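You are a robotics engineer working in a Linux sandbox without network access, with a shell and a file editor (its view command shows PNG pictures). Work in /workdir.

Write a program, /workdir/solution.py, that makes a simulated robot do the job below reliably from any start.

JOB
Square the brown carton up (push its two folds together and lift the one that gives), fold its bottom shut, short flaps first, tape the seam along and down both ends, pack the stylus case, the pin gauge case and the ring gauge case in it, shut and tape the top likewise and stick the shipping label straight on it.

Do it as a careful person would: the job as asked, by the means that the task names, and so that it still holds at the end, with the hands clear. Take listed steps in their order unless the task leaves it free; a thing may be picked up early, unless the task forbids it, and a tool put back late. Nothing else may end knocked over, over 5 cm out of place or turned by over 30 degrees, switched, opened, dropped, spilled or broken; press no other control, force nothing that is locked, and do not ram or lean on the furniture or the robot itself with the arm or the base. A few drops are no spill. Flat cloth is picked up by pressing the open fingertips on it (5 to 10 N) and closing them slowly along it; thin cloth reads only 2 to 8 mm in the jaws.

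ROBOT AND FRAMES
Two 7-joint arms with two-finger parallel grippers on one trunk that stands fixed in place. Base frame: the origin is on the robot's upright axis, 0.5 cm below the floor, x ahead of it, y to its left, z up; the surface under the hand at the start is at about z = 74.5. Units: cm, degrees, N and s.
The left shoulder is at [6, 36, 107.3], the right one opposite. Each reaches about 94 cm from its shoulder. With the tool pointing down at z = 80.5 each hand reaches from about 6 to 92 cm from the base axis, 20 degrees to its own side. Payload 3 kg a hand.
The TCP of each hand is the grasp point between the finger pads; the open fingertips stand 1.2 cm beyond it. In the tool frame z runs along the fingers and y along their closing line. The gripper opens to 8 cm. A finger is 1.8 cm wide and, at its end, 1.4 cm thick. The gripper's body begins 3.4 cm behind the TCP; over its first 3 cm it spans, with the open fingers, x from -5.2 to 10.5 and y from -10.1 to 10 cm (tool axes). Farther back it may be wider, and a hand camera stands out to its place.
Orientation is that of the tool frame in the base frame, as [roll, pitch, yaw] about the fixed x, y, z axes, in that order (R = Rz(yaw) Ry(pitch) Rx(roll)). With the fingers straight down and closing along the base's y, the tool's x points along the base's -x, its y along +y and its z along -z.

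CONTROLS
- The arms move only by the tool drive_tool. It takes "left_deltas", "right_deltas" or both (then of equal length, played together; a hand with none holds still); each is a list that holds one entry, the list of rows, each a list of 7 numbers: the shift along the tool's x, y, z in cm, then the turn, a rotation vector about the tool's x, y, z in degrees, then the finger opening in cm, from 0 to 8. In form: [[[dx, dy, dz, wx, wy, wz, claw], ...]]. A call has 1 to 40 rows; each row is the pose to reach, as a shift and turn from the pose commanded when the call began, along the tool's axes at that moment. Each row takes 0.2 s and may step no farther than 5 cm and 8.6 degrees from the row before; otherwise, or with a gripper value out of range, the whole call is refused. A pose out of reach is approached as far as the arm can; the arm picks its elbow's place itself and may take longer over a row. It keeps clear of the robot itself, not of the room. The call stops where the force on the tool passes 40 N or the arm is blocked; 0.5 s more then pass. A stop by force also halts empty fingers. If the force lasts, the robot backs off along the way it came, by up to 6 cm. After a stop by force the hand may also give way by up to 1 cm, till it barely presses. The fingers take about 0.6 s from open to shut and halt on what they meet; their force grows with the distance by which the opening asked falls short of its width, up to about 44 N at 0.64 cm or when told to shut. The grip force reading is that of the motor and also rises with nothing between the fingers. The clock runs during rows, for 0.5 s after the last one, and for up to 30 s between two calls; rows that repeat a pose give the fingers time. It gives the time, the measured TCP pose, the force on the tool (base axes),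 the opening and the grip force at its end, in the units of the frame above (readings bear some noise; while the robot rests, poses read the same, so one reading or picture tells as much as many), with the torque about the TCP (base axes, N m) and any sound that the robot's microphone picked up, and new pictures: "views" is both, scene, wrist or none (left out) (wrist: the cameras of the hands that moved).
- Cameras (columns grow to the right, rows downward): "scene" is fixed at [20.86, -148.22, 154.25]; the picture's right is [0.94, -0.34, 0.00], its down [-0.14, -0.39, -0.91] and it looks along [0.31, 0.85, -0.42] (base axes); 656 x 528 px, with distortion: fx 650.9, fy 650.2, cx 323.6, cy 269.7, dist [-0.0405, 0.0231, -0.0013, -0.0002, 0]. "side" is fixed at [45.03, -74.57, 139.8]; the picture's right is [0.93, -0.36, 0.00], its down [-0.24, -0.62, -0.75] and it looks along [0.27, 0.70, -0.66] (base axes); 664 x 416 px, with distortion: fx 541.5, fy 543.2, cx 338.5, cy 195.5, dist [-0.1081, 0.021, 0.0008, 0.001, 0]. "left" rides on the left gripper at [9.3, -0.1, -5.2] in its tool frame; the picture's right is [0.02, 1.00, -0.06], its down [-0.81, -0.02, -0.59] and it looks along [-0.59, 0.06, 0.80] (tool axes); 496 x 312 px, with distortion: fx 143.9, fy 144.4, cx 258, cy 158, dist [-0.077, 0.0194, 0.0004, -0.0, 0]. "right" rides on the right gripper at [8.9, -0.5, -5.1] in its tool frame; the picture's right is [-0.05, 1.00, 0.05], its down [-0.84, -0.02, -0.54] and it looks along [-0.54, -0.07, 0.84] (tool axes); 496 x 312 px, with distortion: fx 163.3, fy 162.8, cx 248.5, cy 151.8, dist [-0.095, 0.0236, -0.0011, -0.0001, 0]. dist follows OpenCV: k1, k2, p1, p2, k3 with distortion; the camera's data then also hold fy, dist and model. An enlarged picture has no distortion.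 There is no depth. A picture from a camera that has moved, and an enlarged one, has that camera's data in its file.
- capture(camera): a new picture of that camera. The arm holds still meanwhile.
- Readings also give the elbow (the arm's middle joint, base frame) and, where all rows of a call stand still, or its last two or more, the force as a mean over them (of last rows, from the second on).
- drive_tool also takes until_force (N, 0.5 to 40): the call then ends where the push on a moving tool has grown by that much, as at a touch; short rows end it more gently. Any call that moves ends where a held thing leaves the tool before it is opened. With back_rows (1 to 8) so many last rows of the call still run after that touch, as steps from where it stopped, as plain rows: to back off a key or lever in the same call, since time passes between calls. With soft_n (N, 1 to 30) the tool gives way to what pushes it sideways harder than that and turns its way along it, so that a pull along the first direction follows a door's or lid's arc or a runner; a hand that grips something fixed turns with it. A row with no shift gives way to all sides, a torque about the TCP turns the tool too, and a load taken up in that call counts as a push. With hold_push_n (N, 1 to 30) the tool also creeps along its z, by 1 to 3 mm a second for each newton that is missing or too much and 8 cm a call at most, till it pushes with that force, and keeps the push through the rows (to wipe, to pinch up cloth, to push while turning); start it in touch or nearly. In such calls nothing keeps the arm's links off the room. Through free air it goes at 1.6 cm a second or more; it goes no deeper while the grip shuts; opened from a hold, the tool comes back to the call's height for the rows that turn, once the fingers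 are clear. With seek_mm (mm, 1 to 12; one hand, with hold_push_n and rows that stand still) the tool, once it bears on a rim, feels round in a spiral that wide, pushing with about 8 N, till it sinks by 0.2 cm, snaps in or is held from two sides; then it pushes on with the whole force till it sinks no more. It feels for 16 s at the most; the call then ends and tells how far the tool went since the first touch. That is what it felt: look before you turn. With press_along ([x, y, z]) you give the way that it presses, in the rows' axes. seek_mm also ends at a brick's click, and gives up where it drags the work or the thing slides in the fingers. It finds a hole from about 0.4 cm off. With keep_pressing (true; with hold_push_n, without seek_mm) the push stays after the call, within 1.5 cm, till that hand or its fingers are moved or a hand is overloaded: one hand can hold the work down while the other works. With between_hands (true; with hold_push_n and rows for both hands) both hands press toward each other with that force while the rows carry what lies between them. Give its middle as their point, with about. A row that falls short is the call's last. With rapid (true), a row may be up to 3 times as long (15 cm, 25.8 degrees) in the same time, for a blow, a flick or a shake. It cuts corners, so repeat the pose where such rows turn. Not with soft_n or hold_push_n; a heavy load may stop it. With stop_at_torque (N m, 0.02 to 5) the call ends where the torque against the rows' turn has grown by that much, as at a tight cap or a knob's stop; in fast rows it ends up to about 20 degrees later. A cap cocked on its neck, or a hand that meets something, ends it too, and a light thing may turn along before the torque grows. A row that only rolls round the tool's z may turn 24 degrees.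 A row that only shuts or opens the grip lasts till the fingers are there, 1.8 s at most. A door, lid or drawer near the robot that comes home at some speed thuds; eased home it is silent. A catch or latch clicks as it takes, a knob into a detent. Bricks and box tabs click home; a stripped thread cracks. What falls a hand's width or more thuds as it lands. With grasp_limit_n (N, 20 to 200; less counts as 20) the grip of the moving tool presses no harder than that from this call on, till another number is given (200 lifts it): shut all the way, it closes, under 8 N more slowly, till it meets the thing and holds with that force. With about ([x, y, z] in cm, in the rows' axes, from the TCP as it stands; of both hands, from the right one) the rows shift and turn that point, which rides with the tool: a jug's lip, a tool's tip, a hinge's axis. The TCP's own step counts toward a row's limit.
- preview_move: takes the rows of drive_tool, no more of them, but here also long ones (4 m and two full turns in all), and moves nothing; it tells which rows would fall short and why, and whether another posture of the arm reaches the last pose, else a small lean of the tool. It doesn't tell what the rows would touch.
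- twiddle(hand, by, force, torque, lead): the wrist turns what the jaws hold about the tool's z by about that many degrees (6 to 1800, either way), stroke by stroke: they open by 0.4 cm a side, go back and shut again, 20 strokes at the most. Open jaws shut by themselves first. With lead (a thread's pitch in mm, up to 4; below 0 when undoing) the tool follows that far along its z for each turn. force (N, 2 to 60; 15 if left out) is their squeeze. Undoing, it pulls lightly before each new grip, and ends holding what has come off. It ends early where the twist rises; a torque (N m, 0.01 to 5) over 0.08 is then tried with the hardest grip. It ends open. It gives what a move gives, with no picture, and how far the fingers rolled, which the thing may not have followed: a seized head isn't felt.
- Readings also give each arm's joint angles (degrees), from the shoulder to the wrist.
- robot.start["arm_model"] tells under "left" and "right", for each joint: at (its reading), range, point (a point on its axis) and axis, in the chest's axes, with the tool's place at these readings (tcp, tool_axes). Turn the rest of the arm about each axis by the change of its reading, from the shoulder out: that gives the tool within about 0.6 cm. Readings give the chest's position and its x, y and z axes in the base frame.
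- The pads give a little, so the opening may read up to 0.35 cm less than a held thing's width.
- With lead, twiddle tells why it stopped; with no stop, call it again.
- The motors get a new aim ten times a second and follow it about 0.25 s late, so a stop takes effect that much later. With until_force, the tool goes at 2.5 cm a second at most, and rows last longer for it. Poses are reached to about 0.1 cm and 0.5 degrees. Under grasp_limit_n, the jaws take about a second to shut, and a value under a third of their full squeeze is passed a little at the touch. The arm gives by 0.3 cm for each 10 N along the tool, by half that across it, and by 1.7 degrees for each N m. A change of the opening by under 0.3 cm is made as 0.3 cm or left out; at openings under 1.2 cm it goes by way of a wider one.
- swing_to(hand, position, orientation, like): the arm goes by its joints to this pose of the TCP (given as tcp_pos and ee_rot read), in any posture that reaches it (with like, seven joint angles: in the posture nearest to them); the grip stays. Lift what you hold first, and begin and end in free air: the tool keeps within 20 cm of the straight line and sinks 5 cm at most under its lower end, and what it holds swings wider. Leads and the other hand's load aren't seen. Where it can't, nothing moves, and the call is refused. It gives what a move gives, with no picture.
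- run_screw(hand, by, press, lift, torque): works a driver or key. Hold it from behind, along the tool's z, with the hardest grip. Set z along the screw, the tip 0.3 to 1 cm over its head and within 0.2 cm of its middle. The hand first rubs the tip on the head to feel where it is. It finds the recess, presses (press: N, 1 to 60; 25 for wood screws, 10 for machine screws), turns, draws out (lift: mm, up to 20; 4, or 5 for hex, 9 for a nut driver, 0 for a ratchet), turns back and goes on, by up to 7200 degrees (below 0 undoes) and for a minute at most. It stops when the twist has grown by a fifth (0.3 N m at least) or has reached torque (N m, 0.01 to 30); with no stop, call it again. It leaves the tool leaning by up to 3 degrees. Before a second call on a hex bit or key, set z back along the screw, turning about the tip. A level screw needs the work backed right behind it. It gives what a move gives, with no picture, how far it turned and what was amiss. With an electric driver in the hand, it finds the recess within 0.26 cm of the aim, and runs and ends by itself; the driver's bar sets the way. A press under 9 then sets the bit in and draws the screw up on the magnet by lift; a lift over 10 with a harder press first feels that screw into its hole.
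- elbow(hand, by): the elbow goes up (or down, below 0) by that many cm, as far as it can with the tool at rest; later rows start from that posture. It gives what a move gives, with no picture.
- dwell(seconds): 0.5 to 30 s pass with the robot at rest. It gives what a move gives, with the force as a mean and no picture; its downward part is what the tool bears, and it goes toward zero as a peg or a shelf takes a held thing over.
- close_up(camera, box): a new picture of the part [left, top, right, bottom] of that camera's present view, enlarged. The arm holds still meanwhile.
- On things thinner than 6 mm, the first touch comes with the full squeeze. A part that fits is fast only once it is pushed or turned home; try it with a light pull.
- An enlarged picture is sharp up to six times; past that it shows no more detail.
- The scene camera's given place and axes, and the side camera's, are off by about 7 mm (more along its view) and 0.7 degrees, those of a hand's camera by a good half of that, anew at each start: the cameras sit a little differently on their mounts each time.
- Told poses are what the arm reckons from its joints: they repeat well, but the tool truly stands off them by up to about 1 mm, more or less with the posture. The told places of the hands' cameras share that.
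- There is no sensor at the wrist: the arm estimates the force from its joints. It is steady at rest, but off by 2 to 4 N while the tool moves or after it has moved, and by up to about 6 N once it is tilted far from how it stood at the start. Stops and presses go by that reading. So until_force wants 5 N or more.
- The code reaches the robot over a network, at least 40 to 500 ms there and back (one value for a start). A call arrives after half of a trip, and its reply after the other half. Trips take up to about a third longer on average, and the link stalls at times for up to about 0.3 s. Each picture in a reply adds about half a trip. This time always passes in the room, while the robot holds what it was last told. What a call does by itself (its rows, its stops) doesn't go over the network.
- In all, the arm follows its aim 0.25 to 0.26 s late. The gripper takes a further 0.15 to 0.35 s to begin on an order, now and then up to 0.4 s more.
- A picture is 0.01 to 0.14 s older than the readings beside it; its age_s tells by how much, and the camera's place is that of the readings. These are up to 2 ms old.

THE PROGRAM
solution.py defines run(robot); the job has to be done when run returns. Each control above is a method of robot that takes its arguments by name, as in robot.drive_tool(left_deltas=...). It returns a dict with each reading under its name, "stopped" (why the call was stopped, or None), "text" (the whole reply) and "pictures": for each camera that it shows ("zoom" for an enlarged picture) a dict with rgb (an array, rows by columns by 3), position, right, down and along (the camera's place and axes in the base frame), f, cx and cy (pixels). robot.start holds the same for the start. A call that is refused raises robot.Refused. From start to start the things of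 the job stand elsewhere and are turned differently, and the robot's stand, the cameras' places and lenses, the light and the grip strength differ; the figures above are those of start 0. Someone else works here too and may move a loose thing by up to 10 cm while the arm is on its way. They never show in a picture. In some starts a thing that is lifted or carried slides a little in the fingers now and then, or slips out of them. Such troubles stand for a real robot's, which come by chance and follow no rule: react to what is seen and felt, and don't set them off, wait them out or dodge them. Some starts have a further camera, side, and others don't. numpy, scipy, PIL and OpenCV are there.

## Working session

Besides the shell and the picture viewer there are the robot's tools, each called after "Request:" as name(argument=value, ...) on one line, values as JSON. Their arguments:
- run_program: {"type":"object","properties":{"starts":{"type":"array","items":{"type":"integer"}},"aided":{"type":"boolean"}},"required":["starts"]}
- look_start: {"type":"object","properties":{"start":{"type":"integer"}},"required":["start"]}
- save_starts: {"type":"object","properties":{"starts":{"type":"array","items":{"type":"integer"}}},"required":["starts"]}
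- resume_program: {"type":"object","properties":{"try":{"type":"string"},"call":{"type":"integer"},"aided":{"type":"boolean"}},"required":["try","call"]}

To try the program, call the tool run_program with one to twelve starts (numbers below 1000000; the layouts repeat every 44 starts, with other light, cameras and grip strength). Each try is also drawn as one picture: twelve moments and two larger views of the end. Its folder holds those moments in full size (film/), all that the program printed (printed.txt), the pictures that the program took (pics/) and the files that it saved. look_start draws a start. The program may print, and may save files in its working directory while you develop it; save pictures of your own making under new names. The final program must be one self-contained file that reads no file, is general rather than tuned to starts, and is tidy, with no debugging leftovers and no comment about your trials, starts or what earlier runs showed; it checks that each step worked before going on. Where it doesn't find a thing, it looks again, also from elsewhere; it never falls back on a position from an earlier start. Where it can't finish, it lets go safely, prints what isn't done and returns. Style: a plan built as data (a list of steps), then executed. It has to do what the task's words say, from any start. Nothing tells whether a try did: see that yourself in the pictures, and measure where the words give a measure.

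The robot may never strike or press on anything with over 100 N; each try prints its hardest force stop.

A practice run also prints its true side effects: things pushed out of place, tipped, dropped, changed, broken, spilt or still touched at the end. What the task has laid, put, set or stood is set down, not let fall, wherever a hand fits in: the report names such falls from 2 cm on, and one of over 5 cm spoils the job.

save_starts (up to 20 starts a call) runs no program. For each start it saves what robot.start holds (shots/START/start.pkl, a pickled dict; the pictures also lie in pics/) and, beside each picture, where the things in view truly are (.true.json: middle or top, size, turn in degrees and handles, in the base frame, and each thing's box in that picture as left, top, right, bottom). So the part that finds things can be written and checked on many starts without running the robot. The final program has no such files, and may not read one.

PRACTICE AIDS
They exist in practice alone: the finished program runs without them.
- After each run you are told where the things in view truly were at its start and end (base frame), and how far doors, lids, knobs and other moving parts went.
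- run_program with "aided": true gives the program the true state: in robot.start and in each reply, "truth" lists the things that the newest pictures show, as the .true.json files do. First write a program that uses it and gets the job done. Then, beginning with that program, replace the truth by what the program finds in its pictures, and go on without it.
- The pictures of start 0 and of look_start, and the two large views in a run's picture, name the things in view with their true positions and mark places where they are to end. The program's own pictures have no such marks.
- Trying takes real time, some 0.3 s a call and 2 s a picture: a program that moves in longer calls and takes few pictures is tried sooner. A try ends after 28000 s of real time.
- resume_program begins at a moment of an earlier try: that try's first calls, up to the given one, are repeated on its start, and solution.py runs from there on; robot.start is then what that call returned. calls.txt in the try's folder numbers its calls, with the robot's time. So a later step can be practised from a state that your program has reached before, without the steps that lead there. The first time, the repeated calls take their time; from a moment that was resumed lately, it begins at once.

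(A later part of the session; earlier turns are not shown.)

```bash
cd /workdir && cat src/70_steps.py src/90_plan.py
```

```text
# ---------------------------------------------------------------- the steps

CREASING = 5  # seconds for which a crease is held, so that it sets
WORK = block(range(30, 79), range(-40, 17), (0,))  # where both arms can work on the carton


class Packer(Worker):
    """The steps of the plan. Each starts from what it sees and raises Failed unless it has worked."""

    def measure_carton(self):
        """Find the flat carton, feel the bench's height through it and true up both cameras on it."""
        rig = self.rig
        views = self.overview()
        for view in views[:2]:
            view.balance(block(range(40, 85), range(-70, 20), (74.5,)))
        self.carton = read_slots(views, find_flat_carton(views[:2]))
        middle = self.carton[[0, 1, 3]]
        self.reach(RIGHT, pose(middle + 5 * Z, down(wrap(self.carton[2], 180))), 8)
        if not rig.shift(RIGHT, -6 * Z, 1.5, until_force=7):
            raise Failed('the carton was not felt')
        rig.shift(RIGHT, -.3 * Z)
        self.carton[3] = rig.tool(RIGHT)[2, 3] - FINGERTIP - .8 - .035 * self.carton[6]
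        rig.shift(RIGHT, 4 * Z)
        close = []
        for hand, (turn, distance) in product((RIGHT, LEFT), ((-1, 27), (0, 21), (1, 39))):
            yaw = bearing(middle - SHOULDER[hand]) + 36 * turn
            self.reach(hand, within(hand, eyeing(middle + 8 * turn * heading(yaw + 90), yaw, 30, distance), 64), 8)
            close.append(rig.look(hand, middle + .8 * (np.concatenate(self.bodies()) - middle)))
        for pictures in (views + close, close):
            support, self.carton = calibrate(pictures, self.carton)
            self.carton = read_slots(close, self.carton)
        self.report('carton', support, self.carton, flat_carton, close)
        if support < .8 or np.linalg.norm(self.carton[:2] - middle[:2]) > 4:
            raise Failed('the pictures of the carton disagree')
        length, breadth, width = self.carton[4:]
        self.size = Size(length - width, width, breadth - width - .15)

    def survey_bench(self):
        """Find the tools, the cases, the leaflet and the bench's edge."""
        views, z, things = self.overview(), self.carton[3], {}
        views = [view.without(self.bodies()) for view in views]
        edge = find_edge(views[:2], self.carton)
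        for name, kind in KINDS.items():
            things[name] = self.identify(name, find_anywhere(kind, views, z))
            views = [view.without((kind.shape if name == FEEDER else kind.bulk)(things[name])) for view in views]
        self.bench = Bench(z, edge, find_leaflet(views[2:], z), find_clutter(views, z), things)

    def clear_bench(self):
        """Park the cases beside the work, the easiest first, while no standing carton is in the arms' way."""
        for _ in CASES:
            costs = {name: self.grasps(name)[0][0] for name in CASES}
            cases = [name for name in CASES if costs[name] > 4 or name in self.bench.in_the_way(WORK + self.bench.z * Z)]
            if cases:
                self.set_aside(min(cases, key=costs.get), WORK + self.bench.z * Z)

    def square_up(self):
        """Push the two folds together, lift the one that gives and bend the carton past square."""
        rig, size = self.rig, self.size
        self.watch()
        if self.state != 'flat':
            return
        self.settle(needs_to_open(size))
        frame = self.frame()
        e = frame[:3, 0]

        def both(stations, speed, **options):
            return rig.move(placed(frame, dict(zip(HANDS, map(list, zip(*stations))))), speed, **options)

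        def squeezing(by, lift):
            return stop_fold(size, by + .2), lift_fold(size, 2, (.2 - by) * X + lift * Z)
        self.travel(placed(frame, {hand: moved(station, 3 * Z) for hand, station in zip(HANDS, squeezing(-1.2, 0))}))
        both([squeezing(-1.2, .05)], 5)
        lift = .1 + rig.aim[RIGHT][2, 3] - rig.tool(RIGHT)[2, 3]
        by, push = 0, 0
        while push < 5:
            by += .15
            if by > 1.3:
                raise Failed('the folds are not felt')
            both([squeezing(by, lift)], 2)
            push = (rig.force(RIGHT) - rig.force(LEFT)) @ e / 2
        both([squeezing(by + .05, 2)], 2)
        both([squeezing(by + .7, 2)], .7)
        arc = [(stop_fold(size, np.interp(corner, (12, 40, 64), (by + .9, by + .2, .1)), corner),
                lift_fold(size, corner, -np.interp(corner, (12, 30, 76), (by + .3, .3, .1)) * (X * cos(corner) + Z * sin(corner))))
               for corner in range(12, 77, 4)]
        if both(arc[:9], 5, until_force=14):
            raise Failed('the fold does not give')
        both(arc[9:], 3)
        press = .6
        for _ in range(2):
            rig.move({RIGHT: placed(frame, lift_fold(size, 77, -press * Z))}, 2)
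            press += np.clip((16 - rig.force(RIGHT)[2]) * .035, -.4, .4)
        if rig.force(RIGHT)[2] < 7:
            raise Failed('the carton has not risen')
        both([(stop_fold(size, (77 - corner) / 8, 76), lift_fold(size, corner, -press * Z)) for corner in range(78, 91, 4)], 3)
        rig.move({LEFT: placed(frame, [moved(stop_fold(size, -5, 76), 2 * Z), moved(stop_fold(size, -13), 16 * Z)])})
        corners = [*range(90, 131, 5), 131, 131, *range(130, 54, -5)]
        depths = [press - .25 * ramp(c, 110, 120) for c in corners[:11]] + [np.interp(c, (75, 95), (.1, press - .25)) for c in corners[11:]]
        bending = [placed(frame, lift_fold(size, corner, -depth * Z)) for corner, depth in zip(corners, depths)]
        rig.move({RIGHT: bending[:11]}, 7)
        rig.move({RIGHT: bending[11:]}, 7)
        rig.shift(RIGHT, 2 * e + 3 * Z)
        self.state, self.rim = 'lying', size.flap + size.height
        self.carton = np.r_[apply(frame, (cos(57) - 1) * size.width / 2 * X)[:2], self.carton[2:4], 57, 0, 0]
        self.watch((20, 0, 0))

    def stand_up(self):
        """Stand the carton on its top flaps, by one of its bottom flaps."""
        rig, size, frame, corner = self.rig, self.size, self.frame(), self.carton[4]
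        if self.state == 'standing':
            return self.watch()
        pinch = frame @ raise_tube(size, corner, 90, 0)
        self.travel({RIGHT: (pinch @ pose(-4 * Z), 3.5)})
        rig.move({RIGHT: pinch}, 6)
        if not .15 < rig.grip(RIGHT, 0) < .9:
            raise Failed('the flap is not between the fingers')
        rig.move({RIGHT: [frame @ raise_tube(size, np.interp(tilt, (0, 90), (66, corner)), tilt, 3.5)
                          for tilt in range(90, -1, -10)]}, 8, 25)
        rig.move({RIGHT: frame @ raise_tube(size, 66, 0, -.3)}, 1.5, until_force=5)
        rig.grip(RIGHT, 3.5)
        rig.shift(RIGHT, 5 * Z)
        self.state, self.carton[4] = 'standing', 66
        self.watch((20, 0, 0))

    def fold_shorts(self):
        """Crease both short flaps at once, which also pulls the carton square."""
        rig, size, rim = self.rig, self.size, self.rim
        self.settle(needs_for_shorts(size, rim), (10, 0, 0))
        frame = self.frame(90)

        def both(*steps):
            return placed(frame, {hand: [push_short(size, rim, hand, *step) for step in steps] for hand in HANDS})
        self.travel({hand: way[0] for hand, way in both((0, 4.5)).items()})
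        rig.move(both((0, 1.2), (0, 0)), 2.5)
        idle = rig.force(LEFT) + rig.force(RIGHT)
        rig.move(both(*((bend, 0) for bend in range(8, 117, 9))), 2.5)
        rig.wait(CREASING)
        resistance = (rig.force(LEFT) + rig.force(RIGHT) - idle)[2]
        rig.move(both(*((bend, 0) for bend in (100, 85, 70, 55))), 2.5)
        rig.move({hand: shifted(rig.aim[hand], SIDE[hand] * 4 * frame[:3, 0] + 3 * Z) for hand in HANDS}, 8)
        self.carton[4:6] = 88, 62 if rim > size.height + 1 else 55
        self.watch((5, 0, 0))
        if resistance < 6 or self.carton[4] < 82:
            raise Failed('the short flaps are not folded')

    def fold_longs(self):
        """Crease both long flaps. Each would jam on the short ones if the other hand didn't keep those down at first."""
        rig, size, rim = self.rig, self.size, self.rim
        self.settle(needs_to_seal(size, rim, gun_grasp()), (5, 0, 0))
        frame, upright = self.frame(15), min(self.carton[6], 0)

        def riding(hand, bends, off=None):
            return placed(frame, [ride_long(size, rim, hand, bend, off) for bend in bends])
        holding = placed(frame, hold_shorts(size, rim, self.carton[5]))
        self.travel({LEFT: moved(holding[0], 2 * Z), RIGHT: riding(RIGHT, [upright], 1.5)[0]})
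        rig.move({RIGHT: riding(RIGHT, [upright], -.55)}, 3)
        rig.move({LEFT: holding}, 2.5)
        for hand, leaving in ((RIGHT, moved(holding[-1], 11 * Z)), (LEFT, riding(RIGHT, [35], 2))):
            if hand == LEFT:
                self.travel({LEFT: riding(LEFT, [upright], 1.5)[0]})
            rig.move({hand: riding(hand, np.linspace(upright, 38, 5))}, 3)
            if np.linalg.norm(rig.force(hand)) > 19:
                raise Failed('a short flap blocks the long one')
            rig.move({OTHER[hand]: leaving}, 10)
            self.travel({OTHER[hand]: self.lookout(OTHER[hand])})
            rig.move({hand: riding(hand, range(40, 91, 10))}, 3, 20)
            rig.wait(CREASING)
            rig.move({hand: riding(hand, (80, 70, 60, 50), 0)}, 6)
        rig.move({LEFT: riding(LEFT, [35], 2)}, 10)
        self.carton[4:] = 88, 85, 33
        self.watch((3, 0, 20))
        if self.carton[6] < 18:
            raise Failed('the long flaps have not stayed down')

    def raise_gun(self):
        """Hold the tape gun upright beside the carton and see how it sits in the fingers."""
        rig = self.rig
        self.take(GUN)
        rig.shift(RIGHT, 8 * (Z - X), 10)
        self.travel({RIGHT: placed(self.frame(15), show_gun(self.size, gun_grasp()))})
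        tool = rig.tool(RIGHT)

        def shape(values):
            return [apply(tool @ inverse(gun_grasp(*values)), part) for part in GUN_PARTS]
        points = np.concatenate(shape(()))
        self.travel({LEFT: (within(LEFT, eyeing(points.mean(0), self.carton[2] - 45, 60, 31), 66), 8)})
        rig.look(LEFT)
        views = [rig.look(LEFT, points)]
        support, values = strongest(fit(shape, (along, 2.6, droop), (2, .6, 8), 'black', views, (2, 1.4, 1, .6, .4))
                                    for along, droop in product((5, 3), (2, 8, 13, 18)))
        self.report('grasp', support, values, shape, views)
        if support < .4:
            raise Failed('the tape gun is not seen in the fingers')
        self.held[RIGHT] = self.held[RIGHT]._replace(grasp=gun_grasp(*values))
        return gun_grasp(*values)

    def tape_seam(self):
        """Hold the long flaps shut and run the tape up the far end, along the seam and down the near end."""
        rig, size, rim = self.rig, self.size, self.rim
        grasp = self.raise_gun()
        frame = self.frame(15)
        seam = frame[:3, 0]
        course, shutting = tape_course(size, rim), placed(frame, hold_longs(size, rim, min(self.carton[6], 60)))

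        def roll(part, pressed=0, speed=2.5, spin=25):
            rig.move({RIGHT: [moved(placed(frame, roll_tape(grasp, *station)), pressed) for station in course[part]]}, speed, spin)
        self.travel({LEFT: moved(shutting[0], 2 * Z)})
        rig.move({LEFT: shutting}, 2.5)
        rig.call('elbow', hand=LEFT, by=12)
        rig.press(LEFT, -Z, 5)
        roll('start', speed=8)
        rig.sounds()
        roll('up', rig.press(RIGHT, -seam, 5.5, .45, 'rip') - .3 * seam)
        if 'rip' not in rig.sounds().rpartition('snap')[2]:
            raise Failed('the tape has not stuck')
        roll('onto')
        pressed = rig.press(RIGHT, -Z, 9)
        roll('first', pressed)
        rig.move({LEFT: placed(frame, [moved(hold_longs(size, rim)[-1], by) for by in ([-1, .5, .7], [-4, 16, 2])]
                               + [moved(steady(size, rim), by) for by in ([0, 8, 6], Z, 0)])}, 10)
        rig.press(LEFT, -Z, 18, .25)
        roll('along', pressed, 4)
        roll('round')
        unrolling = rig.sounds()
        pressed = rig.press(RIGHT, seam, 5.5, .35, 'rip') + .25 * seam
        roll('down', pressed)
        roll('cut', pressed, spin=12)
        cutting = rig.sounds()
        roll('off', speed=6)
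        self.carton[4:] = 90, 90, 88
        self.travel({RIGHT: placed(frame, show_gun(size, grasp))})
        rig.move({LEFT: placed(frame, moved(steady(size, rim), [0, 2, 5]))}, 6)
        if unrolling.count('rip') < 3 or 'snap' in unrolling or 'rip' not in cutting.rpartition('snap')[0]:
            raise Failed('the tape has not run from end to end')

    def return_gun(self):
        """Lay the tape gun where it lay."""
        self.set_down(self.take(GUN), self.gun_home)
        self.watch((0, 0, 15))

    def turn_over(self):
        """Take the carton between both hands and roll it onto its taped bottom."""
        rig, size, frame = self.rig, self.size, self.frame(15)
        if self.rim < size.height + 1:
            return self.watch()
        diagonal = bearing(np.add(size, .8))
        turn = 90 - diagonal - self.carton[2]

        def both(*steps):
            return placed(frame, {hand: [roll_over(size, hand, *step) for step in steps] for hand in HANDS})
        self.travel({hand: way[0] for hand, way in both((0, 0, 0, 3.5)).items()})
        idle = rig.squeeze()
        for off in (-.3, -.5, -.7, -.9):
            rig.move(both((0, 0, 0, off)), 2)
            if rig.squeeze() - idle > 6:
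                break
        else:
            raise Failed('the carton is not between the hands')
        rig.move(both(*((share * turn, 0, 10, off) for share in np.linspace(0, 1, 8)),
                      *((turn, roll, 10, off) for roll in range(10, 181, 10)), (turn, 180, 2, off)), 6, 25)
        rig.move(both((turn, 180, 0, off)), 2.5)
        rig.move({hand: [(rig.aim[hand], 6)] * 3 + [way[0][0]] for hand, way in both((turn, 180, 0, 3.5)).items()}, 4)
        self.rim, self.carton[2], self.carton[4:] = size.height + .2, 90 + diagonal, (90, 0, 0)
        self.watch()

    def bend_top(self, station, long, there, back):
        """Take both hands through their stations on two facing top flaps, hold them and let them go."""
        def both(steps):
            return placed(self.frame(135), {hand: [station(self.size, hand, long, *step) for step in steps] for hand in HANDS})
        self.travel({hand: way[0] for hand, way in both(there).items()})
        self.rig.move(both(there), 6)
        self.rig.wait(CREASING)
        self.rig.move(both(back), 6)

    def spread_top(self):
        """Bend the top flaps wide open, so that a hand gets deep enough to set the cases down."""
        self.settle(needs_to_pack(self.size))
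        for long in (0, 1):
            self.bend_top(spread_flap, long, [(0, 1.5), *((flare, 0) for flare in range(0, 141, 10))], [(125, 0), (110, 0), (90, .5), (70, 1)])
        self.carton[5:] = -75
        self.watch((0, 15, 15))
        if self.carton[5:].max() > -55:
            raise Failed('the top flaps have not stayed open')

    def pack(self, name):
        """Lower a case into the carton until it or the hand touches."""
        rig = self.rig
        if name not in self.bench.things:
            return self.watch((0, 10, 10))
        hand = self.take(name)
        goals = self.frame(135) @ list(berths(self.size, *self.held[hand]))
        goal = min(goals, key=lambda T: twist(hand, T) + strain(hand, shifted(T, 12 * Z)[None], 27, 55))
        self.reach(hand, shifted(goal, 9 * Z), 0)
        rig.move({hand: shifted(goal, -.4 * Z)}, 2.5, until_force=7)
        self.report('berth', rig.tool(hand)[2, 3] - goal[2, 3], (rig.tool(hand) @ inverse(self.held[hand].grasp))[2] - [0, 0, 0, self.bench.z + FLOOR], None, [])
        if rig.tool(hand)[2, 3] > goal[2, 3] + 3.5:
            raise Failed(f'the {name} does not go in')
        rig.grip(hand, rig.opening(hand) + .9)
        del self.held[hand]
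        rig.shift(hand, 7 * Z, 6)
        self.watch((0, 10, 10))

    def gather_top(self):
        """Bend the top flaps upright again, the long ones first, since upright short ones would block them."""
        for long in (1, 0):
            self.bend_top(gather_flap, long, [(78, 2), *((flare, 0) for flare in np.linspace(78, -17, 12))], [(5, 1.5)])
            self.carton[5 + long] = -1
        self.watch((0, 15, 15))
        if abs(self.carton[5:]).max() > 20:
            raise Failed('the top flaps do not stand upright')

    def find_label(self, values, radius):
        """See the label lie near a place."""
        middle = values[[0, 1, 3]]
        self.reach(LEFT, within(LEFT, eyeing(middle, bearing(middle - SHOULDER[LEFT]), 34, 25), 66), 8)
        score, values = find_near(LABEL, values, [self.rig.look(LEFT)], radius)
        views = [self.rig.look(LEFT, np.concatenate(LABEL.shape(values)))]
        support, values = fit(LABEL.shape, upright_at(*values[:4]), [1, 1, 10], LABEL.colour, views, (.8, .5, .3))
        self.report('shipping label', score, values, LABEL.shape, views)
        self.report('shipping label', support, values, LABEL.shape, [])
        if min(score, support) < .5:
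            raise Failed('the label is not to be seen')
        values[2] = wrap(values[2], 180)
        return values

    def fetch_label(self):
        """Pinch the end of the label that stands out from the feeder and draw it off."""
        rig, feeder = self.rig, self.bench.things[FEEDER]
        label, carton = self.find_label(upright_at(*feeder[:3], feeder[3] + FEEDER_TOP), 12), self.carton.copy()
        self.settle(needs_to_label(self.size, frame_of(label)))
        if (self.carton != carton).any():
            label = self.find_label(label, 12)
        way = list(frame_of(label) @ peel_label((-4, 1), (-3.5, -1.3), (-.4, -1.3), (0, 0), (-.6, 1.5), (-2.5, 6), (-2.5, 11)))
        self.reach(LEFT, way[0], 2.5)
        rig.move({LEFT: way[1:4]}, 3)
        rig.grip(LEFT, 0)
        rig.move({LEFT: way[4:]}, 3)
        views = [rig.look(LEFT)]
        self.report('left on feeder', *find_near(LABEL, label, views, 2), LABEL.shape, views)
        if find_near(LABEL, label, views, 2)[0] > .55:
            raise Failed('the label has stayed on the feeder')

    def stick_label(self):
        """Lay the label on the carton. It clings to the fingers, so the right hand holds it down while they let go."""
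        rig, frame = self.rig, self.frame(0) @ label_place(self.size)
        laying = placed(frame, lay_label())
        self.reach(LEFT, *laying[0])
        rig.move({LEFT: laying}, 3)
        pinning = placed(frame, [moved(pin_label(), by) for by in ([2, -12, 3], 1.5 * Z, 0)])
        self.travel({RIGHT: pinning[0]})
        rig.move({RIGHT: pinning}, 6)
        rig.press(RIGHT, -Z, 10)
        rig.grip(LEFT, 1.5)
        rig.move({LEFT: [rig.aim[LEFT] @ pose(-Z), shifted(rig.aim[LEFT], Z - 6 * frame[:3, 0])]}, 1.5)
        rig.move({RIGHT: pinning[1::-1]}, 8)

    def smooth_label(self):
        """Press the label on from end to end, and see that it lies straight."""
        frame = self.frame(0) @ label_place(self.size)
        dabs = [frame @ pose([along, 0, FINGERTIP + up], down(0)) for along in (4, 0, -4) for up in (1, *[-.4] * 6, 1)]
        self.reach(LEFT, dabs[0], 2.5)
        self.rig.move({LEFT: dabs}, 3)
        meant = upright_at(*frame[:2, 3], self.carton[2], frame[2, 3])
        if (abs(self.find_label(meant, 5) - meant)[:3] > [2.5, 2.5, 6]).any():
            raise Failed('the label does not lie straight')

    def recover(self):
        """After a mishap: note where a load has slipped out, back away, put down what is still held and look."""
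        rig = self.rig
        for hand, (name, grasp, values) in list(self.held.items()):
            if rig.opening(hand) < 1:
                frame = rig.tool(hand) @ inverse(grasp)
                self.bench.things[name] = np.r_[frame[:2, 3], bearing(np.cross(frame[:3, 1], Z)), values[3:]]
                del self.held[hand]
        rig.move({hand: (rig.aim[hand], 0 if hand in self.held else max(rig.claw[hand], 3)) for hand in HANDS}, grasp_limit_n=200)
        rig.move({hand: shifted(rig.aim[hand] @ pose(-3 * Z), 2 * Z) for hand in HANDS}, 5)
        for hand, (name, _, values) in list(self.held.items()):
            self.set_down(hand, self.gun_home if name == GUN else values)
        if self.bench:
            self.watch(10 * (self.carton[4:] != 0) * [1, 0, 1] * (self.state != 'flat'), ['standing'] * (self.state == 'lying'))


# ---------------------------------------------------------------- the plan

Step = namedtuple('Step', 'what action arguments needed', defaults=[(), True])
PLAN = [
    Step('measure the flat carton', Packer.measure_carton),
    Step('survey the bench', Packer.survey_bench),
    Step('clear room for the work', Packer.clear_bench, needed=False),
    Step('square the carton up', Packer.square_up),
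    Step('stand it bottom up', Packer.stand_up),
    Step('fold the short bottom flaps', Packer.fold_shorts),
    Step('fold the long bottom flaps', Packer.fold_longs),
    Step('tape the bottom', Packer.tape_seam),
    Step('put the tape gun back', Packer.return_gun),
    Step('turn the carton over', Packer.turn_over),
    Step('spread the top flaps', Packer.spread_top),
    Step('pack the stylus case', Packer.pack, (STYLI,)),
    Step('pack the pin gauge case', Packer.pack, (PINS,)),
    Step('pack the ring gauge case', Packer.pack, (RING,)),
    Step('raise the top flaps', Packer.gather_top),
    Step('fold the short top flaps', Packer.fold_shorts),
    Step('fold the long top flaps', Packer.fold_longs),
    Step('tape the top', Packer.tape_seam),
    Step('put the tape gun back', Packer.return_gun, needed=False),
    Step('peel the label off the feeder', Packer.fetch_label),
    Step('stick the label on', Packer.stick_label),
    Step('press the label down', Packer.smooth_label),
    Step('take the hands clear', Packer.rest),
]
ATTEMPTS = 4
MISHAPS = Failed, ValueError, LookupError, ArithmeticError, cv2.error


def carry_out(packer, step):
    """Try a step until it works, and tell whether it did."""
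    for _ in range(ATTEMPTS):
        try:
            step.action(packer, *step.arguments)
            return True
        except MISHAPS as failure:
            print(f'Could not {step.what}: {failure}.')
        try:
            packer.recover()
        except MISHAPS as failure:
            print(f'Could not step back: {failure}.')
    return False


def run(robot):
    packer = Packer(robot)
    for done, step in enumerate(PLAN):
        if not carry_out(packer, step) and step.needed:
            print('Not done: ' + '; '.join(left.what for left in PLAN[done:]) + '.')
            return
```

```bash
cd /workdir && cat src/25_shapes.py src/30_vision.py src/40_find.py
```

```text
# ---------------------------------------------------------------- shapes of the hand and the things

def hand_parts(opening):
    """Convex parts that enclose the fingers and the gripper's body, in the tool frame."""
    inner = opening / 2 - .4
    fingers = [np.r_[block((-1.3, 1.3), (s * inner, s * (inner + 2.2)), (1.7,)),
                     block((-1.6, 1.6), (s * inner, s * (inner + 3.8)), (-3.5,))] for s in (1, -1)]
    return fingers + [block((-3, 2.6), (-10.4, 10.4), (-3.2, -5))]


def hand_points(opening):
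    """Points on the fingers, the gripper, its camera and the wrist, in the tool frame."""
    fingers = [block((-.9, .9), (-y, y), (z,)) for y, z in np.linspace((opening / 2 + 1.4, 1.2), (opening / 2 + 2.6, -2.7), 5)]
    return np.concatenate([*fingers, block((-1.9, 1.9), np.linspace(-10.2, 10.2, 21), (-3.5,)),
                           block((-2.4, 2.4), (-10.2, -7, 7, 10.2), (-5, -7, -9)), block((-5.2,), (-2, 2), (-5, -9.5)),
                           block((4, 6), (0,), (-4.7,)), block((8, 10.5), (-1.2, 1.2), (-4, -6.4)),
                           drum(0, 0, 5.5, (-14, -20, -27))[::2]])


def skin(bodies):
    """Points spread through convex bodies."""
    return np.concatenate([np.linspace(body[:, None], body, 9).reshape(-1, 3) for body in bodies])


def flat_carton(values):
    """The flat carton. Its x runs from the fold that stays to the fold that gives."""
    x, y, yaw, z, length, breadth, width = values
    a, b, wall, rise = length / 2, breadth / 2, (breadth - width) / 2, .035 * width

    def slab(start, end, half, low, high, thickness=.4):
        return np.r_[block((start,), (-half, half), (low, low + thickness)), block((end,), (-half, half), (high, high + thickness))]
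    parts = (slab(-a, a, wall, 0, rise, .8),
             slab(.35 - a, a - width - .35, b, 0, 0), slab(a - width + .35, a - .35, b - .45, 0, rise),
             slab(.35 - a, width - a - .35, b - .45, .4, rise + .4), slab(width - a + .35, a - .35, b, rise + .4, rise + .4))
    return [apply(level(x, y, z, yaw), part) for part in parts]


class Size(namedtuple('Size', 'length width height')):
    """The carton's measures between its creases."""

    @property
    def flap(self):
        return self.width / 2 + .2

    @property
    def tube(self):
        return self.height + 2 * self.flap


FLOOR = .75  # the height of the carton's floor on its two layers of flaps


def open_carton(size, rim, lying=False):
    """The shape of the opened carton, its x along the seam and its upper flaps hinged at the height rim.

    Its values are x, y, yaw, z, the angle of its corners and the bends of the short and the long flaps."""
    def shape(values):
        x, y, yaw, z, corner, short, long = values
        along, across = size.length / 2 * X, size.width / 2 * heading(corner)
        walls, flaps, slab = [], [], block((-1, 1), (-1, 1), (0, 1))
        for side, (out, hinge, bend, drop) in product((1, -1), ((along, across, short, .4), (across, along, long, 0))):
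            inward = -side * unit(out - unit(hinge) * (out @ unit(hinge)))
            foot = side * out - .2 * inward
            edges = [hinge - .35 * unit(hinge), .2 * (inward * cos(bend) - Z * sin(bend)),
                     size.flap * (inward * sin(bend) + Z * cos(bend))]
            walls.append(foot + slab @ [hinge, .2 * inward, (rim if short else rim + size.flap - .2) * Z])
            flaps.append(foot + (rim - drop) * Z + slab @ edges)
        parts = [np.concatenate(walls)] + flaps * bool(short)
        frame = level(x, y, z, yaw) @ (tipped(size, corner, 90) if lying else np.eye(4))
        return [apply(frame, part) for part in parts]
    return shape


def tipped(size, corner, tilt):
    """The standing carton's frame when it is tipped about its seam and just touches the bench."""
    middle = size.tube / 2 * cos(tilt) + (size.width * sin(corner) / 2 + .4) * sin(tilt)
    return pose(middle * Z, rot(X, tilt)) @ pose(-size.tube / 2 * Z)


def upright_at(x, y, yaw, z):
    """The values of a rigid thing: its place, its scale and whether it has fallen over."""
    return np.array([x, y, yaw, z, 1., 0])


def rigid(upright, fallen):
    return lambda values: [apply(frame_of(values), part * values[4]) for part in (fallen if values[5] else upright)]


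def frame_of(values):
    return level(*values[[0, 1, 3, 2]])


def box(length, width, height):
    slab = block((-.5, .5), (-.5, .5), (0, 1))
    return rigid([slab * [length, width, height]], [slab * [length, height, width]])


def flipped(*parts):
    return [part * [1, -1, -1] + 5.7 * Z for part in parts]


# The tape gun lies on its side; its x runs from the middle of the handle to the head.
HANDLE = block((-6, 6.8), (-1.1, 1.1), (1.4, 4.4))
ROLL = drum(12.8, 2.7, 5.5, (.5, 5.3))
HUB = drum(12.8, 2.7, 3.7, (5.4,))
BUTT, ROLLER = np.array([[-4.3, 0, 2.9], [23.4, -3.6, 2.9]])
PLATE = np.r_[drum(*ROLLER[:2], .9, (0, .3)), block((7.2, 14.2), (-2, 4.4), (0, .3))]
GUN_PARTS = HANDLE, ROLL, PLATE, np.r_[drum(*ROLLER[:2], 1.3, (.5, 5.3)), block((15,), (-2.5, 0), (.5, 5.3))]


def gun_grasp(along=5, depth=2.6, droop=8):
    """The right hand's pose on the gun's handle."""
    return pose([along, 0, depth], down(0) @ rot(Y, -droop))


# What a thing looks like, after how many degrees it looks the same again, and the room it takes up.
Kind = namedtuple('Kind', 'shape colour symmetry bulk')
GUN, FEEDER, PINS, STYLI, RING = 'tape gun', 'label feeder', 'pin gauge case', 'stylus case', 'ring gauge case'
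CASES = {STYLI: (10.8, 3.2, 2.55), PINS: (8.4, 4.5, 2.95), RING: (5.3, 5.3, 3.15)}
KINDS = {
    GUN: Kind(rigid([HANDLE, HUB], flipped(HANDLE, ROLL[(ROLL[:, 1] > 4) & (ROLL[:, 2] < 1)])), 'red', 360,
              rigid(GUN_PARTS, flipped(*GUN_PARTS))),
    FEEDER: Kind(box(11.4, 11.4, 7.4), 'black', 90, box(13.5, 13.5, 7.6)),
    PINS: Kind(box(*CASES[PINS]), 'red', 180, box(*CASES[PINS])),
    STYLI: Kind(box(*CASES[STYLI]), 'blue', 180, box(*CASES[STYLI])),
    RING: Kind(box(*CASES[RING]), 'brown', 90, box(*CASES[RING])),
}
FEEDER_TOP = 7.55
LABEL = Kind(box(11.4, 7.6, .02), 'white', 180, None)


def symmetry_of(kind, values):
    return int(max(kind.symmetry, 180 * values[5]))


def measures(name, values):
    """The length, width and height of a case as it lies, or those of the gun's handle."""
    return np.ptp(KINDS[name].shape(np.r_[0, 0, 0, 0, values[4:]])[0], axis=0)


# ---------------------------------------------------------------- vision

# For each colour: how much a pixel has it, and what grows toward it at an edge (warmth, green, light).
COLOURS = {
    'card': (lambda warm, green, light: ramp(warm, .3, .5) * ramp(green, -.25, -.15), (1, 0, 0)),
    'brown': (lambda warm, green, light: ramp(warm - 2 * green, .25, .5) * ramp(green, -.3, -.2), (1, -2.5, -.8)),
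    'red': (lambda warm, green, light: ramp(green, -.1, -.22), (0, -2.5, 0)),
    'blue': (lambda warm, green, light: ramp(warm, -.2, -.4) * ramp(green, .25, .15), (-1.2, 0, -.6)),
    'black': (lambda warm, green, light: ramp(light, -.8, -1.2) * ramp(abs(warm + .1), .6, .4), (0, 0, -.8)),
    'white': (lambda warm, green, light: ramp(light, -.9, -.5) * ramp(warm, .4, .25), (-1, 0, .8)),
    'bench': (lambda warm, green, light: ramp(abs(warm + .05), .25, .17) * ramp(abs(green), .1, .05)
              * ramp(light, -1.3, -1), None),
}
GAMMA = 2.2  # edges are blurred evenly only in linear light


def strongest(matches):
    return max(matches, key=lambda match: match[0])


def sample(image, pixels, outside=0.):
    flat = pixels.reshape(-1, 2).T
    values = ndimage.map_coordinates(image, flat[::-1], order=1, cval=outside)
    return values.reshape(pixels.shape[:-1])


class View:
    """A picture of a hand's camera. The eye holds that camera's colour cast and the error of its mount."""

    def __init__(self, picture, tool, opening, eye):
        self.picture, self.tool, self.eye = picture, tool, eye
        self.mount(eye['mount'])
        logs = np.log(cv2.GaussianBlur(np.float32(picture['rgb']), (0, 0), .8) + 6)
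        red, green, blue = np.moveaxis(logs, 2, 0)
        self.warm, self.green, self.light = red - blue, green - (red + blue) / 2, logs.mean(2)
        self.planes = np.moveaxis(np.float32(picture['rgb']), 2, 0) ** GAMMA
        self.clear = np.ones_like(red)
        self.clear = self.without(apply(tool, part) for part in hand_parts(opening)).clear

    def mount(self, error):
        turn = self.tool[:3, :3]
        told = np.column_stack([self.picture[k] for k in ('right', 'down', 'along')])
        self.place = self.picture['position'] + turn @ error[:3]
        self.axes = cv2.Rodrigues(turn @ np.radians(error[3:]))[0] @ told

    def without(self, bodies):
        """This view with what some convex bodies cover left out."""
        view = copy(self)
        for body in bodies:
            view.clear = view.clear * (1 - self.cover(body))
        return view

    def cover(self, body):
        """The pixels that a convex body covers."""
        corners = np.float32(np.clip(self.flat(body), -20, 20))
        hull = cv2.convexHull(corners)[:, 0]
        rim = np.concatenate(np.linspace(hull, np.roll(hull, -1, 0), 12, axis=1))
        return cv2.fillPoly(np.zeros_like(self.clear), [np.int32(self.pixels(rim).round())], 1)

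    def flat(self, points):
        seen = (points - self.place) @ self.axes
        return seen[..., :2] / np.maximum(seen[..., 2:], .3)

    def pixels(self, flat):
        p = self.picture
        if p.get('dist') is not None:
            k1, k2, p1, p2 = p['dist'][:4]
            near = np.clip(flat, -3, 3)
            r2 = np.minimum((near ** 2).sum(-1, keepdims=True), 6)
            flat = flat * (1 + r2 * (k1 + r2 * k2) + 2 * (near @ [p2, p1])[..., None]) + r2 * [p2, p1]
        return flat * [p['f'], p.get('fy', p['f'])] + [p['cx'], p['cy']]

    def read(self, image, points):
        return sample(image, self.pixels(self.flat(points)))

    def tint(self, name):
        """How much each pixel has a colour, from 0 to 1."""
        warm, green = self.eye['cast']
        bright = np.percentile(self.light[::4, ::4], 97)
        return COLOURS[name][0](self.warm - warm, self.green - green, self.light - bright)

    def contrast(self, name):
        return np.dstack([self.warm, self.green, self.light]) @ np.float32(COLOURS[name][1])

    def balance(self, points):
        """Take the commonest pale colour at these points of the bench for grey."""
        seen = points[self.read(self.clear, points) > .9]
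        hues = np.column_stack([self.read(self.warm, seen), self.read(self.green, seen)])
        cast = np.median(hues[(abs(hues) < [.55, .2]).all(1)], 0)
        for _ in range(4):
            cast = np.median(hues[(abs(hues - cast) < [.18, .07]).all(1)], 0)
        self.eye['cast'] = cast


def slope(image):
    return np.dstack([ndimage.gaussian_filter(image, .8, order=order) for order in ((0, 1), (1, 0))])


def search(shape, start, colour, views, radius, yaws, cell=.5):
    """Slide and turn a shape (x, y, yaw, ...) to where it covers its colour best. Gives (score, values)."""
    points = np.concatenate(shape(start))
    middle = np.array([start[0], start[1], points[:, 2].mean()])
    turned = [np.r_[start[:2], start[2] + yaw, start[3:]] for yaw in yaws]
    steps, scores = int(radius / cell), 0
    for view in views:
        def shadow(body):
            rays = body - view.place
            far = (middle[2] - view.place[2]) / np.minimum(rays[:, 2:], -4)
            return (view.place + rays * far - middle)[:, 1::-1] / cell
        shadows = [[shadow(body) for body in shape(values)] for values in turned]
        half = int(min(max(abs(s).max() for bodies in shadows for s in bodies), 50 / cell)) + 6
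        span = np.arange(-half - steps, half + steps + 1) * cell
        ground = middle + span[:, None, None] * X + span[:, None] * Y
        pixels = view.pixels(view.flat(ground))
        edges = slope(sample(view.contrast(colour), pixels))
        edges /= np.hypot(np.linalg.norm(edges, axis=2, keepdims=True), .07)
        seen = np.dstack([sample(view.tint(colour), pixels) - .5, edges])
        seen = np.float32(seen * ndimage.minimum_filter(sample(view.clear, pixels), 7)[..., None])
        maps = []
        for bodies in shadows:
            inside = np.zeros((2 * half + 1,) * 2, np.float32)
            for body in bodies:
                cv2.fillConvexPoly(inside, cv2.convexHull(np.int32((body + half) * 16)), 1, shift=4)
            around = cv2.dilate(inside, np.ones((7, 7))) - inside
            rim = slope(inside)
            pattern = np.dstack([inside / inside.sum() - around / around.sum(), rim / np.linalg.norm(rim, axis=2).sum()])
            maps.append(cv2.matchTemplate(seen, pattern, cv2.TM_CCORR) / 2)
        scores = scores + np.array(maps) / len(views)
    best, i, j = np.unravel_index(scores.argmax(), scores.shape)
    turned[best][:2] += (i - steps) * cell, (j - steps) * cell
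    return scores.max(), turned[best]


def outline(bodies, view):
    """Points of the bodies' outline in a view, as (corner, next corner, share), and their outward normals."""
    corners = np.concatenate(bodies)
    flat = view.flat(corners)
    first = np.cumsum([0] + [len(body) for body in bodies])
    hulls, marks = [], []
    for k, (low, high) in enumerate(zip(first, first[1:])):
        a = low + cv2.convexHull(np.float32(flat[low:high]), returnPoints=False).ravel()
        b = np.roll(a, -1)
        along = flat[b] - flat[a]
        length = np.linalg.norm(along, axis=1) + 1e-9
        hulls.append((a, b, length, along[:, ::-1] * [1, -1] / length[:, None]))
    pitch = min(np.ptp(flat, axis=0).max(), 2) / 40
    for k, (a, b, length, normal) in enumerate(hulls):
        ends = np.cumsum(length)
        at = np.arange(pitch / 2, ends[-1], pitch)
        edge = np.searchsorted(ends, at)
        marks.append((np.full(len(at), k), a[edge], b[edge], 1 - (ends[edge] - at) / length[edge], normal[edge]))
    owner, a, b, share, normal = map(np.concatenate, zip(*marks))
    share = share[:, None]
    beside = view.flat(corners[a] + share * (corners[b] - corners[a])) + normal * pitch * .7
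    keep = np.ones(len(a), bool)
    for k, (starts, _, _, normals) in enumerate(hulls):
        for probe in (beside, beside - normal * pitch * .65):
            keep &= (owner == k) | ((probe @ normals.T) > (flat[starts] * normals).sum(1)).any(1)
    return a[keep], b[keep], share[keep], normal[keep]


def trace(bodies, view, contrast, span):
    """Look for edges within span of the bodies' outline.

    Gives a function that tells how far other corners leave the outline off those edges, and the number of
    points that were in sight."""
    a, b, share, normal = outline(bodies, view)
    corners = np.concatenate(bodies)
    points = corners[a] + share * (corners[b] - corners[a])
    depth = np.maximum((points - view.place) @ view.axes[:, 2], 1)
    step = np.maximum(span / 10 / depth, .4 / view.picture['f'])[:, None]
    start = view.flat(points)
    pixels = view.pixels(start[:, None] + (step * np.arange(-15, 16))[..., None] * normal[:, None])
    drop = ndimage.gaussian_filter1d(-sample(contrast, pixels), 1.8, order=1)[:, 4:-4] * 4.5
    crest = (drop[:, 1:-1] >= drop[:, :-2]) & (drop[:, 1:-1] > drop[:, 2:])
    worth = crest * np.tanh(drop[:, 1:-1] / .4) * (1 - .4 * np.linspace(-1, 1, 21) ** 2)
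    best = 1 + worth.argmax(1)
    change = sum(ndimage.gaussian_filter1d(sample(plane, pixels), 1.5, order=1) ** 2 for plane in view.planes)
    offset, reach = best - 11., np.maximum(1.5 / view.picture['f'] / step, 2)
    for _ in range(4):
        weight = change * np.exp(-((np.arange(-15, 16) - offset[:, None]) / reach) ** 2 / 2) + 1e-9
        offset = weight @ np.arange(-15, 16) / weight.sum(1)
    sighted = sample(view.clear, pixels).min(1) > .9
    ok = sighted & (worth.max(1) > .25)
    edge = start + normal * step * offset[:, None]
    a, b, share, normal, depth, edge = (v[ok] for v in (a, b, share, normal, depth, edge))

    def misses(moved):
        return ((view.flat(moved[a] + share * (moved[b] - moved[a])) - edge) * normal).sum(1) * depth
    return misses, sighted.sum()


def fit(shape, start, slack, colour, views, spans=(1.6, 1, .6, .4)):
    """Fit a shape's outline to its colour's edges. Slack tells how far each value may be off.

    Gives (the share of the outline that meets an edge, values)."""
    start, slack = np.array(start, float), np.array(slack, float)
    values, free = start.copy(), np.flatnonzero(slack)
    contrasts = [view.contrast(colour) for view in views]
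    for span in spans:
        bodies = shape(values)
        traces = [trace(bodies, view, contrast, span) for view, contrast in zip(views, contrasts)]

        def misses(at):
            corners = np.concatenate(shape(at))
            return np.concatenate([miss(corners) for miss, _ in traces])
        miss = misses(values)
        slopes = np.column_stack([(misses(values + .01 * np.eye(len(values))[k]) - miss) / .01 for k in free])
        change = np.zeros(len(free))
        for scale in (span, span / 2, span / 4, span / 4):
            weight = 6 / (1 + ((miss + slopes @ change) / scale) ** 2) ** 2
            change = -np.linalg.solve(slopes.T * weight @ slopes + np.diag(slack[free] ** -2),
                                      slopes.T @ (weight * miss) + (values - start)[free] / slack[free] ** 2)
        values[free] += change
    return (abs(misses(values)) < .3).sum() / max(sum(count for _, count in traces), 40), values


# ---------------------------------------------------------------- finding things

AREA = np.stack(np.meshgrid(np.arange(10., 115), np.arange(-100., 80), [0.], indexing='ij'), -1)[:, :, 0]


def overhead(views, colour, z):
    """How much each cm of the area has a colour at a height, in the views that show it."""
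    weights = [view.read(view.clear, AREA + z * Z) for view in views]
    tints = [view.read(view.tint(colour), AREA + z * Z) for view in views]
    return np.min([np.where(w > .5, t, 1) for t, w in zip(tints, weights)], 0) * (np.max(weights, 0) > .5)


def find_flat_carton(views, known=None):
    """The values of the flat carton, with its sizes unless they are known."""
    values = np.array([0, 0, 0, 74.5, 33.5, 24.5, 14.3]) if known is None else known.copy()
    card = ndimage.uniform_filter(overhead(views, 'card', values[3]), 17)
    values[:2] = AREA[np.unravel_index(card.argmax(), card.shape)][:2]
    _, values = search(flat_carton, values, 'card', views, 9, range(-90, 90, 6), cell=1)
    slack = [3, 3, 10] + ([1.5, 3, 3, 0] if known is None else [0] * 4)
    support, values = fit(flat_carton, values, slack, 'card', views, (3.5, 2.5, 1.6, 1, .6))
    if card.max() < .7 or support < .2:
        raise Failed('the flat carton is not to be seen')
    return values


def read_slots(views, values):
    """The dark slots between the flaps tell the carton's width, and which fold is which."""
    x, y, yaw, z, length, breadth, _ = values
    along = np.arange(-6, 6, .05)
    across = np.r_[np.linspace(1, 5.5, 20) - breadth / 2, breadth / 2 - np.linspace(1, 5.5, 20)]
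    points = apply(level(x, y, z + 1.27, yaw), block(along, across, (0,))).reshape(len(along), -1, 3)
    light = sum(view.read(view.light, points).mean(1) for view in views)
    rise = ndimage.gaussian_filter1d(light, 2, order=1)
    dip = np.roll(rise, 7) - np.roll(rise, -7)
    slot = along[np.where(abs(abs(along) - 2.7) < 2, dip, 0).argmin()]
    return np.array([x, y, wrap(yaw + 180 * (slot > 0)), z, length, breadth, length / 2 - abs(slot)])


def calibrate(views, values):
    """Fit the flat carton and the mounts of both cameras to the same pictures."""
    eyes = list({id(view.eye): view.eye for view in views}.values())

    def shape(all_values):
        for eye, error in zip(eyes, all_values[7:].reshape(-1, 6)):
            eye['mount'] = error.copy()
        for view in views:
            view.mount(view.eye['mount'])
        return flat_carton(all_values[:7])
    start = np.r_[values, np.zeros(6 * len(eyes))]
    slack = [9, 9, 20, 0, 9, 9, 0] + [.8] * 6 * len(eyes)
    support, fitted = fit(shape, start, slack, 'card', views, (2, 1.4, 1, .6, .5, .4))
    shape(fitted)
    return support, fitted[:7]


def clearest(views, place):
    """Of each camera's views the one that shows most of a place's surroundings."""
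    around = place + block(range(-8, 9, 2), range(-8, 9, 2), (0, 4))
    ranked = sorted(views, key=lambda view: view.read(view.clear, around).sum())
    return list({id(view.eye): view for view in ranked}.values())


def find_near(kind, values, views, radius, fallen=False):
    """The best match of a thing round a place, as (score, values). One that has fallen may lie either way up."""
    if fallen:
        return strongest(find_near(kind, np.r_[values[:5], over], views, radius) for over in (0, 1))
    views = clearest(views, values[[0, 1, 3]])
    score, values = search(kind.shape, values, kind.colour, views, radius, range(0, symmetry_of(kind, values), 6))
    support, values = fit(kind.shape, values, [2, 2, 15, 0, .05], kind.colour, views, (1.2, .7, .5))
    return (score + support) / 2, values


def find_anywhere(kind, views, z, fallen=False):
    """The matches of a thing on the bare bench as (score, values)."""
    seen = np.max([view.read(view.clear, AREA + z * Z) for view in views], 0)
    bare = ndimage.gaussian_filter(overhead(views, 'bench', z), 8) / (ndimage.gaussian_filter(seen, 8) + .05)
    blobs = sum(ndimage.gaussian_filter(overhead([view], kind.colour, z + 2), 2) for view in views) * ramp(bare, 0, .4)
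    peaks = blobs * (blobs == ndimage.maximum_filter(blobs, 9))
    size = np.abs(np.concatenate(kind.shape(upright_at(0, 0, 0, 0)))).max()
    matches = []
    for k in np.argsort(-peaks, None)[:6]:
        score, values = find_near(kind, upright_at(*AREA.reshape(-1, 3)[k], z), views, max(size, 4), fallen)
        matches.append((score * ramp(bare.flat[k], -.1, .45), values))
    return matches


def find_edge(views, carton):
    """The bench's front edge as (normal toward the bench, offset)."""
    ground = AREA + carton[3] * Z
    seen = [ndimage.minimum_filter(view.read(view.clear, ground), 7) > .9 for view in views]
    slopes = [slope(view.read(image, ground)) * sighted[..., None]
              for view, sighted in zip(views, seen) for image in (view.light, view.warm, view.green)]
    best = -np.inf, X, 0
    for yaw in np.arange(-30, 30.1, .5):
        normal = heading(yaw)
        lines = np.int32(np.maximum(ground @ normal, 0) + .5).ravel()
        votes = sum(abs(np.bincount(lines, np.tanh(s @ normal[1::-1] / .08).ravel())) for s in slopes)
        votes = (votes - ndimage.median_filter(votes, 15))[20:int(np.clip(carton[:2] @ normal[:2] - 10, 21, 45))]
        if votes.max() > best[0]:
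            best = votes.max(), normal, 20 + votes.argmax()
    return best[1:]


def find_leaflet(views, z):
    """The leaflet stands where its brown drawings agree in two views. Gives its frame and half its width."""
    sheet = block((0,), np.arange(-75, 50, .5), np.arange(1, 25, .5)).reshape(250, 48, 3)
    drawings = []
    for view in views:
        image = cv2.GaussianBlur(view.warm - view.light / 2, (0, 0), 1.2)
        image = image - cv2.morphologyEx(image, cv2.MORPH_OPEN, np.ones((35, 35)))
        drawings.append(ramp(image, .15, .5) * ramp(view.warm - view.eye['cast'][0], .15, .3))

    def stand(yaw, distance):
        return pose(distance * heading(yaw) + z * Z, rot(Z, yaw) @ rot(Y, 22))

    def seen(plane, points):
        pixels = [view.pixels(view.flat(apply(stand(*plane), points))) for view in views]
        return [(sample(image, at), sample(view.clear, at)) for view, image, at in zip(views, drawings, pixels)]

    def agreement(plane):
        (left, left_clear), (right, right_clear) = seen(plane, sheet[::2, ::2])
        both = left_clear * right_clear
        return (2 * both * left * right).sum() / ((both * (left ** 2 + right ** 2)).sum() + 60)
    plane = max(product(range(-30, 31, 2), range(62, 112)), key=agreement)
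    inked = np.max([image * clear for image, clear in seen(plane, sheet)], 0)
    shared = np.min([image * clear for image, clear in seen(plane, sheet)], 0).sum(1)
    runs, count = ndimage.label(ndimage.binary_closing(inked.sum(1) > 2.5, np.ones(16)))
    if not count or agreement(plane) < .25:
        raise Failed('the leaflet is not to be seen')
    sideways = sheet[runs == 1 + np.bincount(runs, shared)[1:].argmax(), 0, 1]
    return stand(*plane) @ pose(sideways.mean() * Y), 21.5 + abs(np.ptp(sideways) - 36) / 2


def find_clutter(views, z):
    """The cm of the area that show more than plain bench or mat in every view of them."""
    ground = AREA + z * Z
    plain = np.zeros(AREA.shape[:2], bool)
    for view in views:
        images = [view.read(image, ground) for image in (view.light, view.warm, 2 * view.green)]
        marks = sum(abs(image - ndimage.median_filter(image, 9)) for image in images)
        plain |= (marks < .3) & (view.read(view.clear, ground) > .5)
    return ndimage.binary_closing(~plain, np.ones((5, 5)))
```

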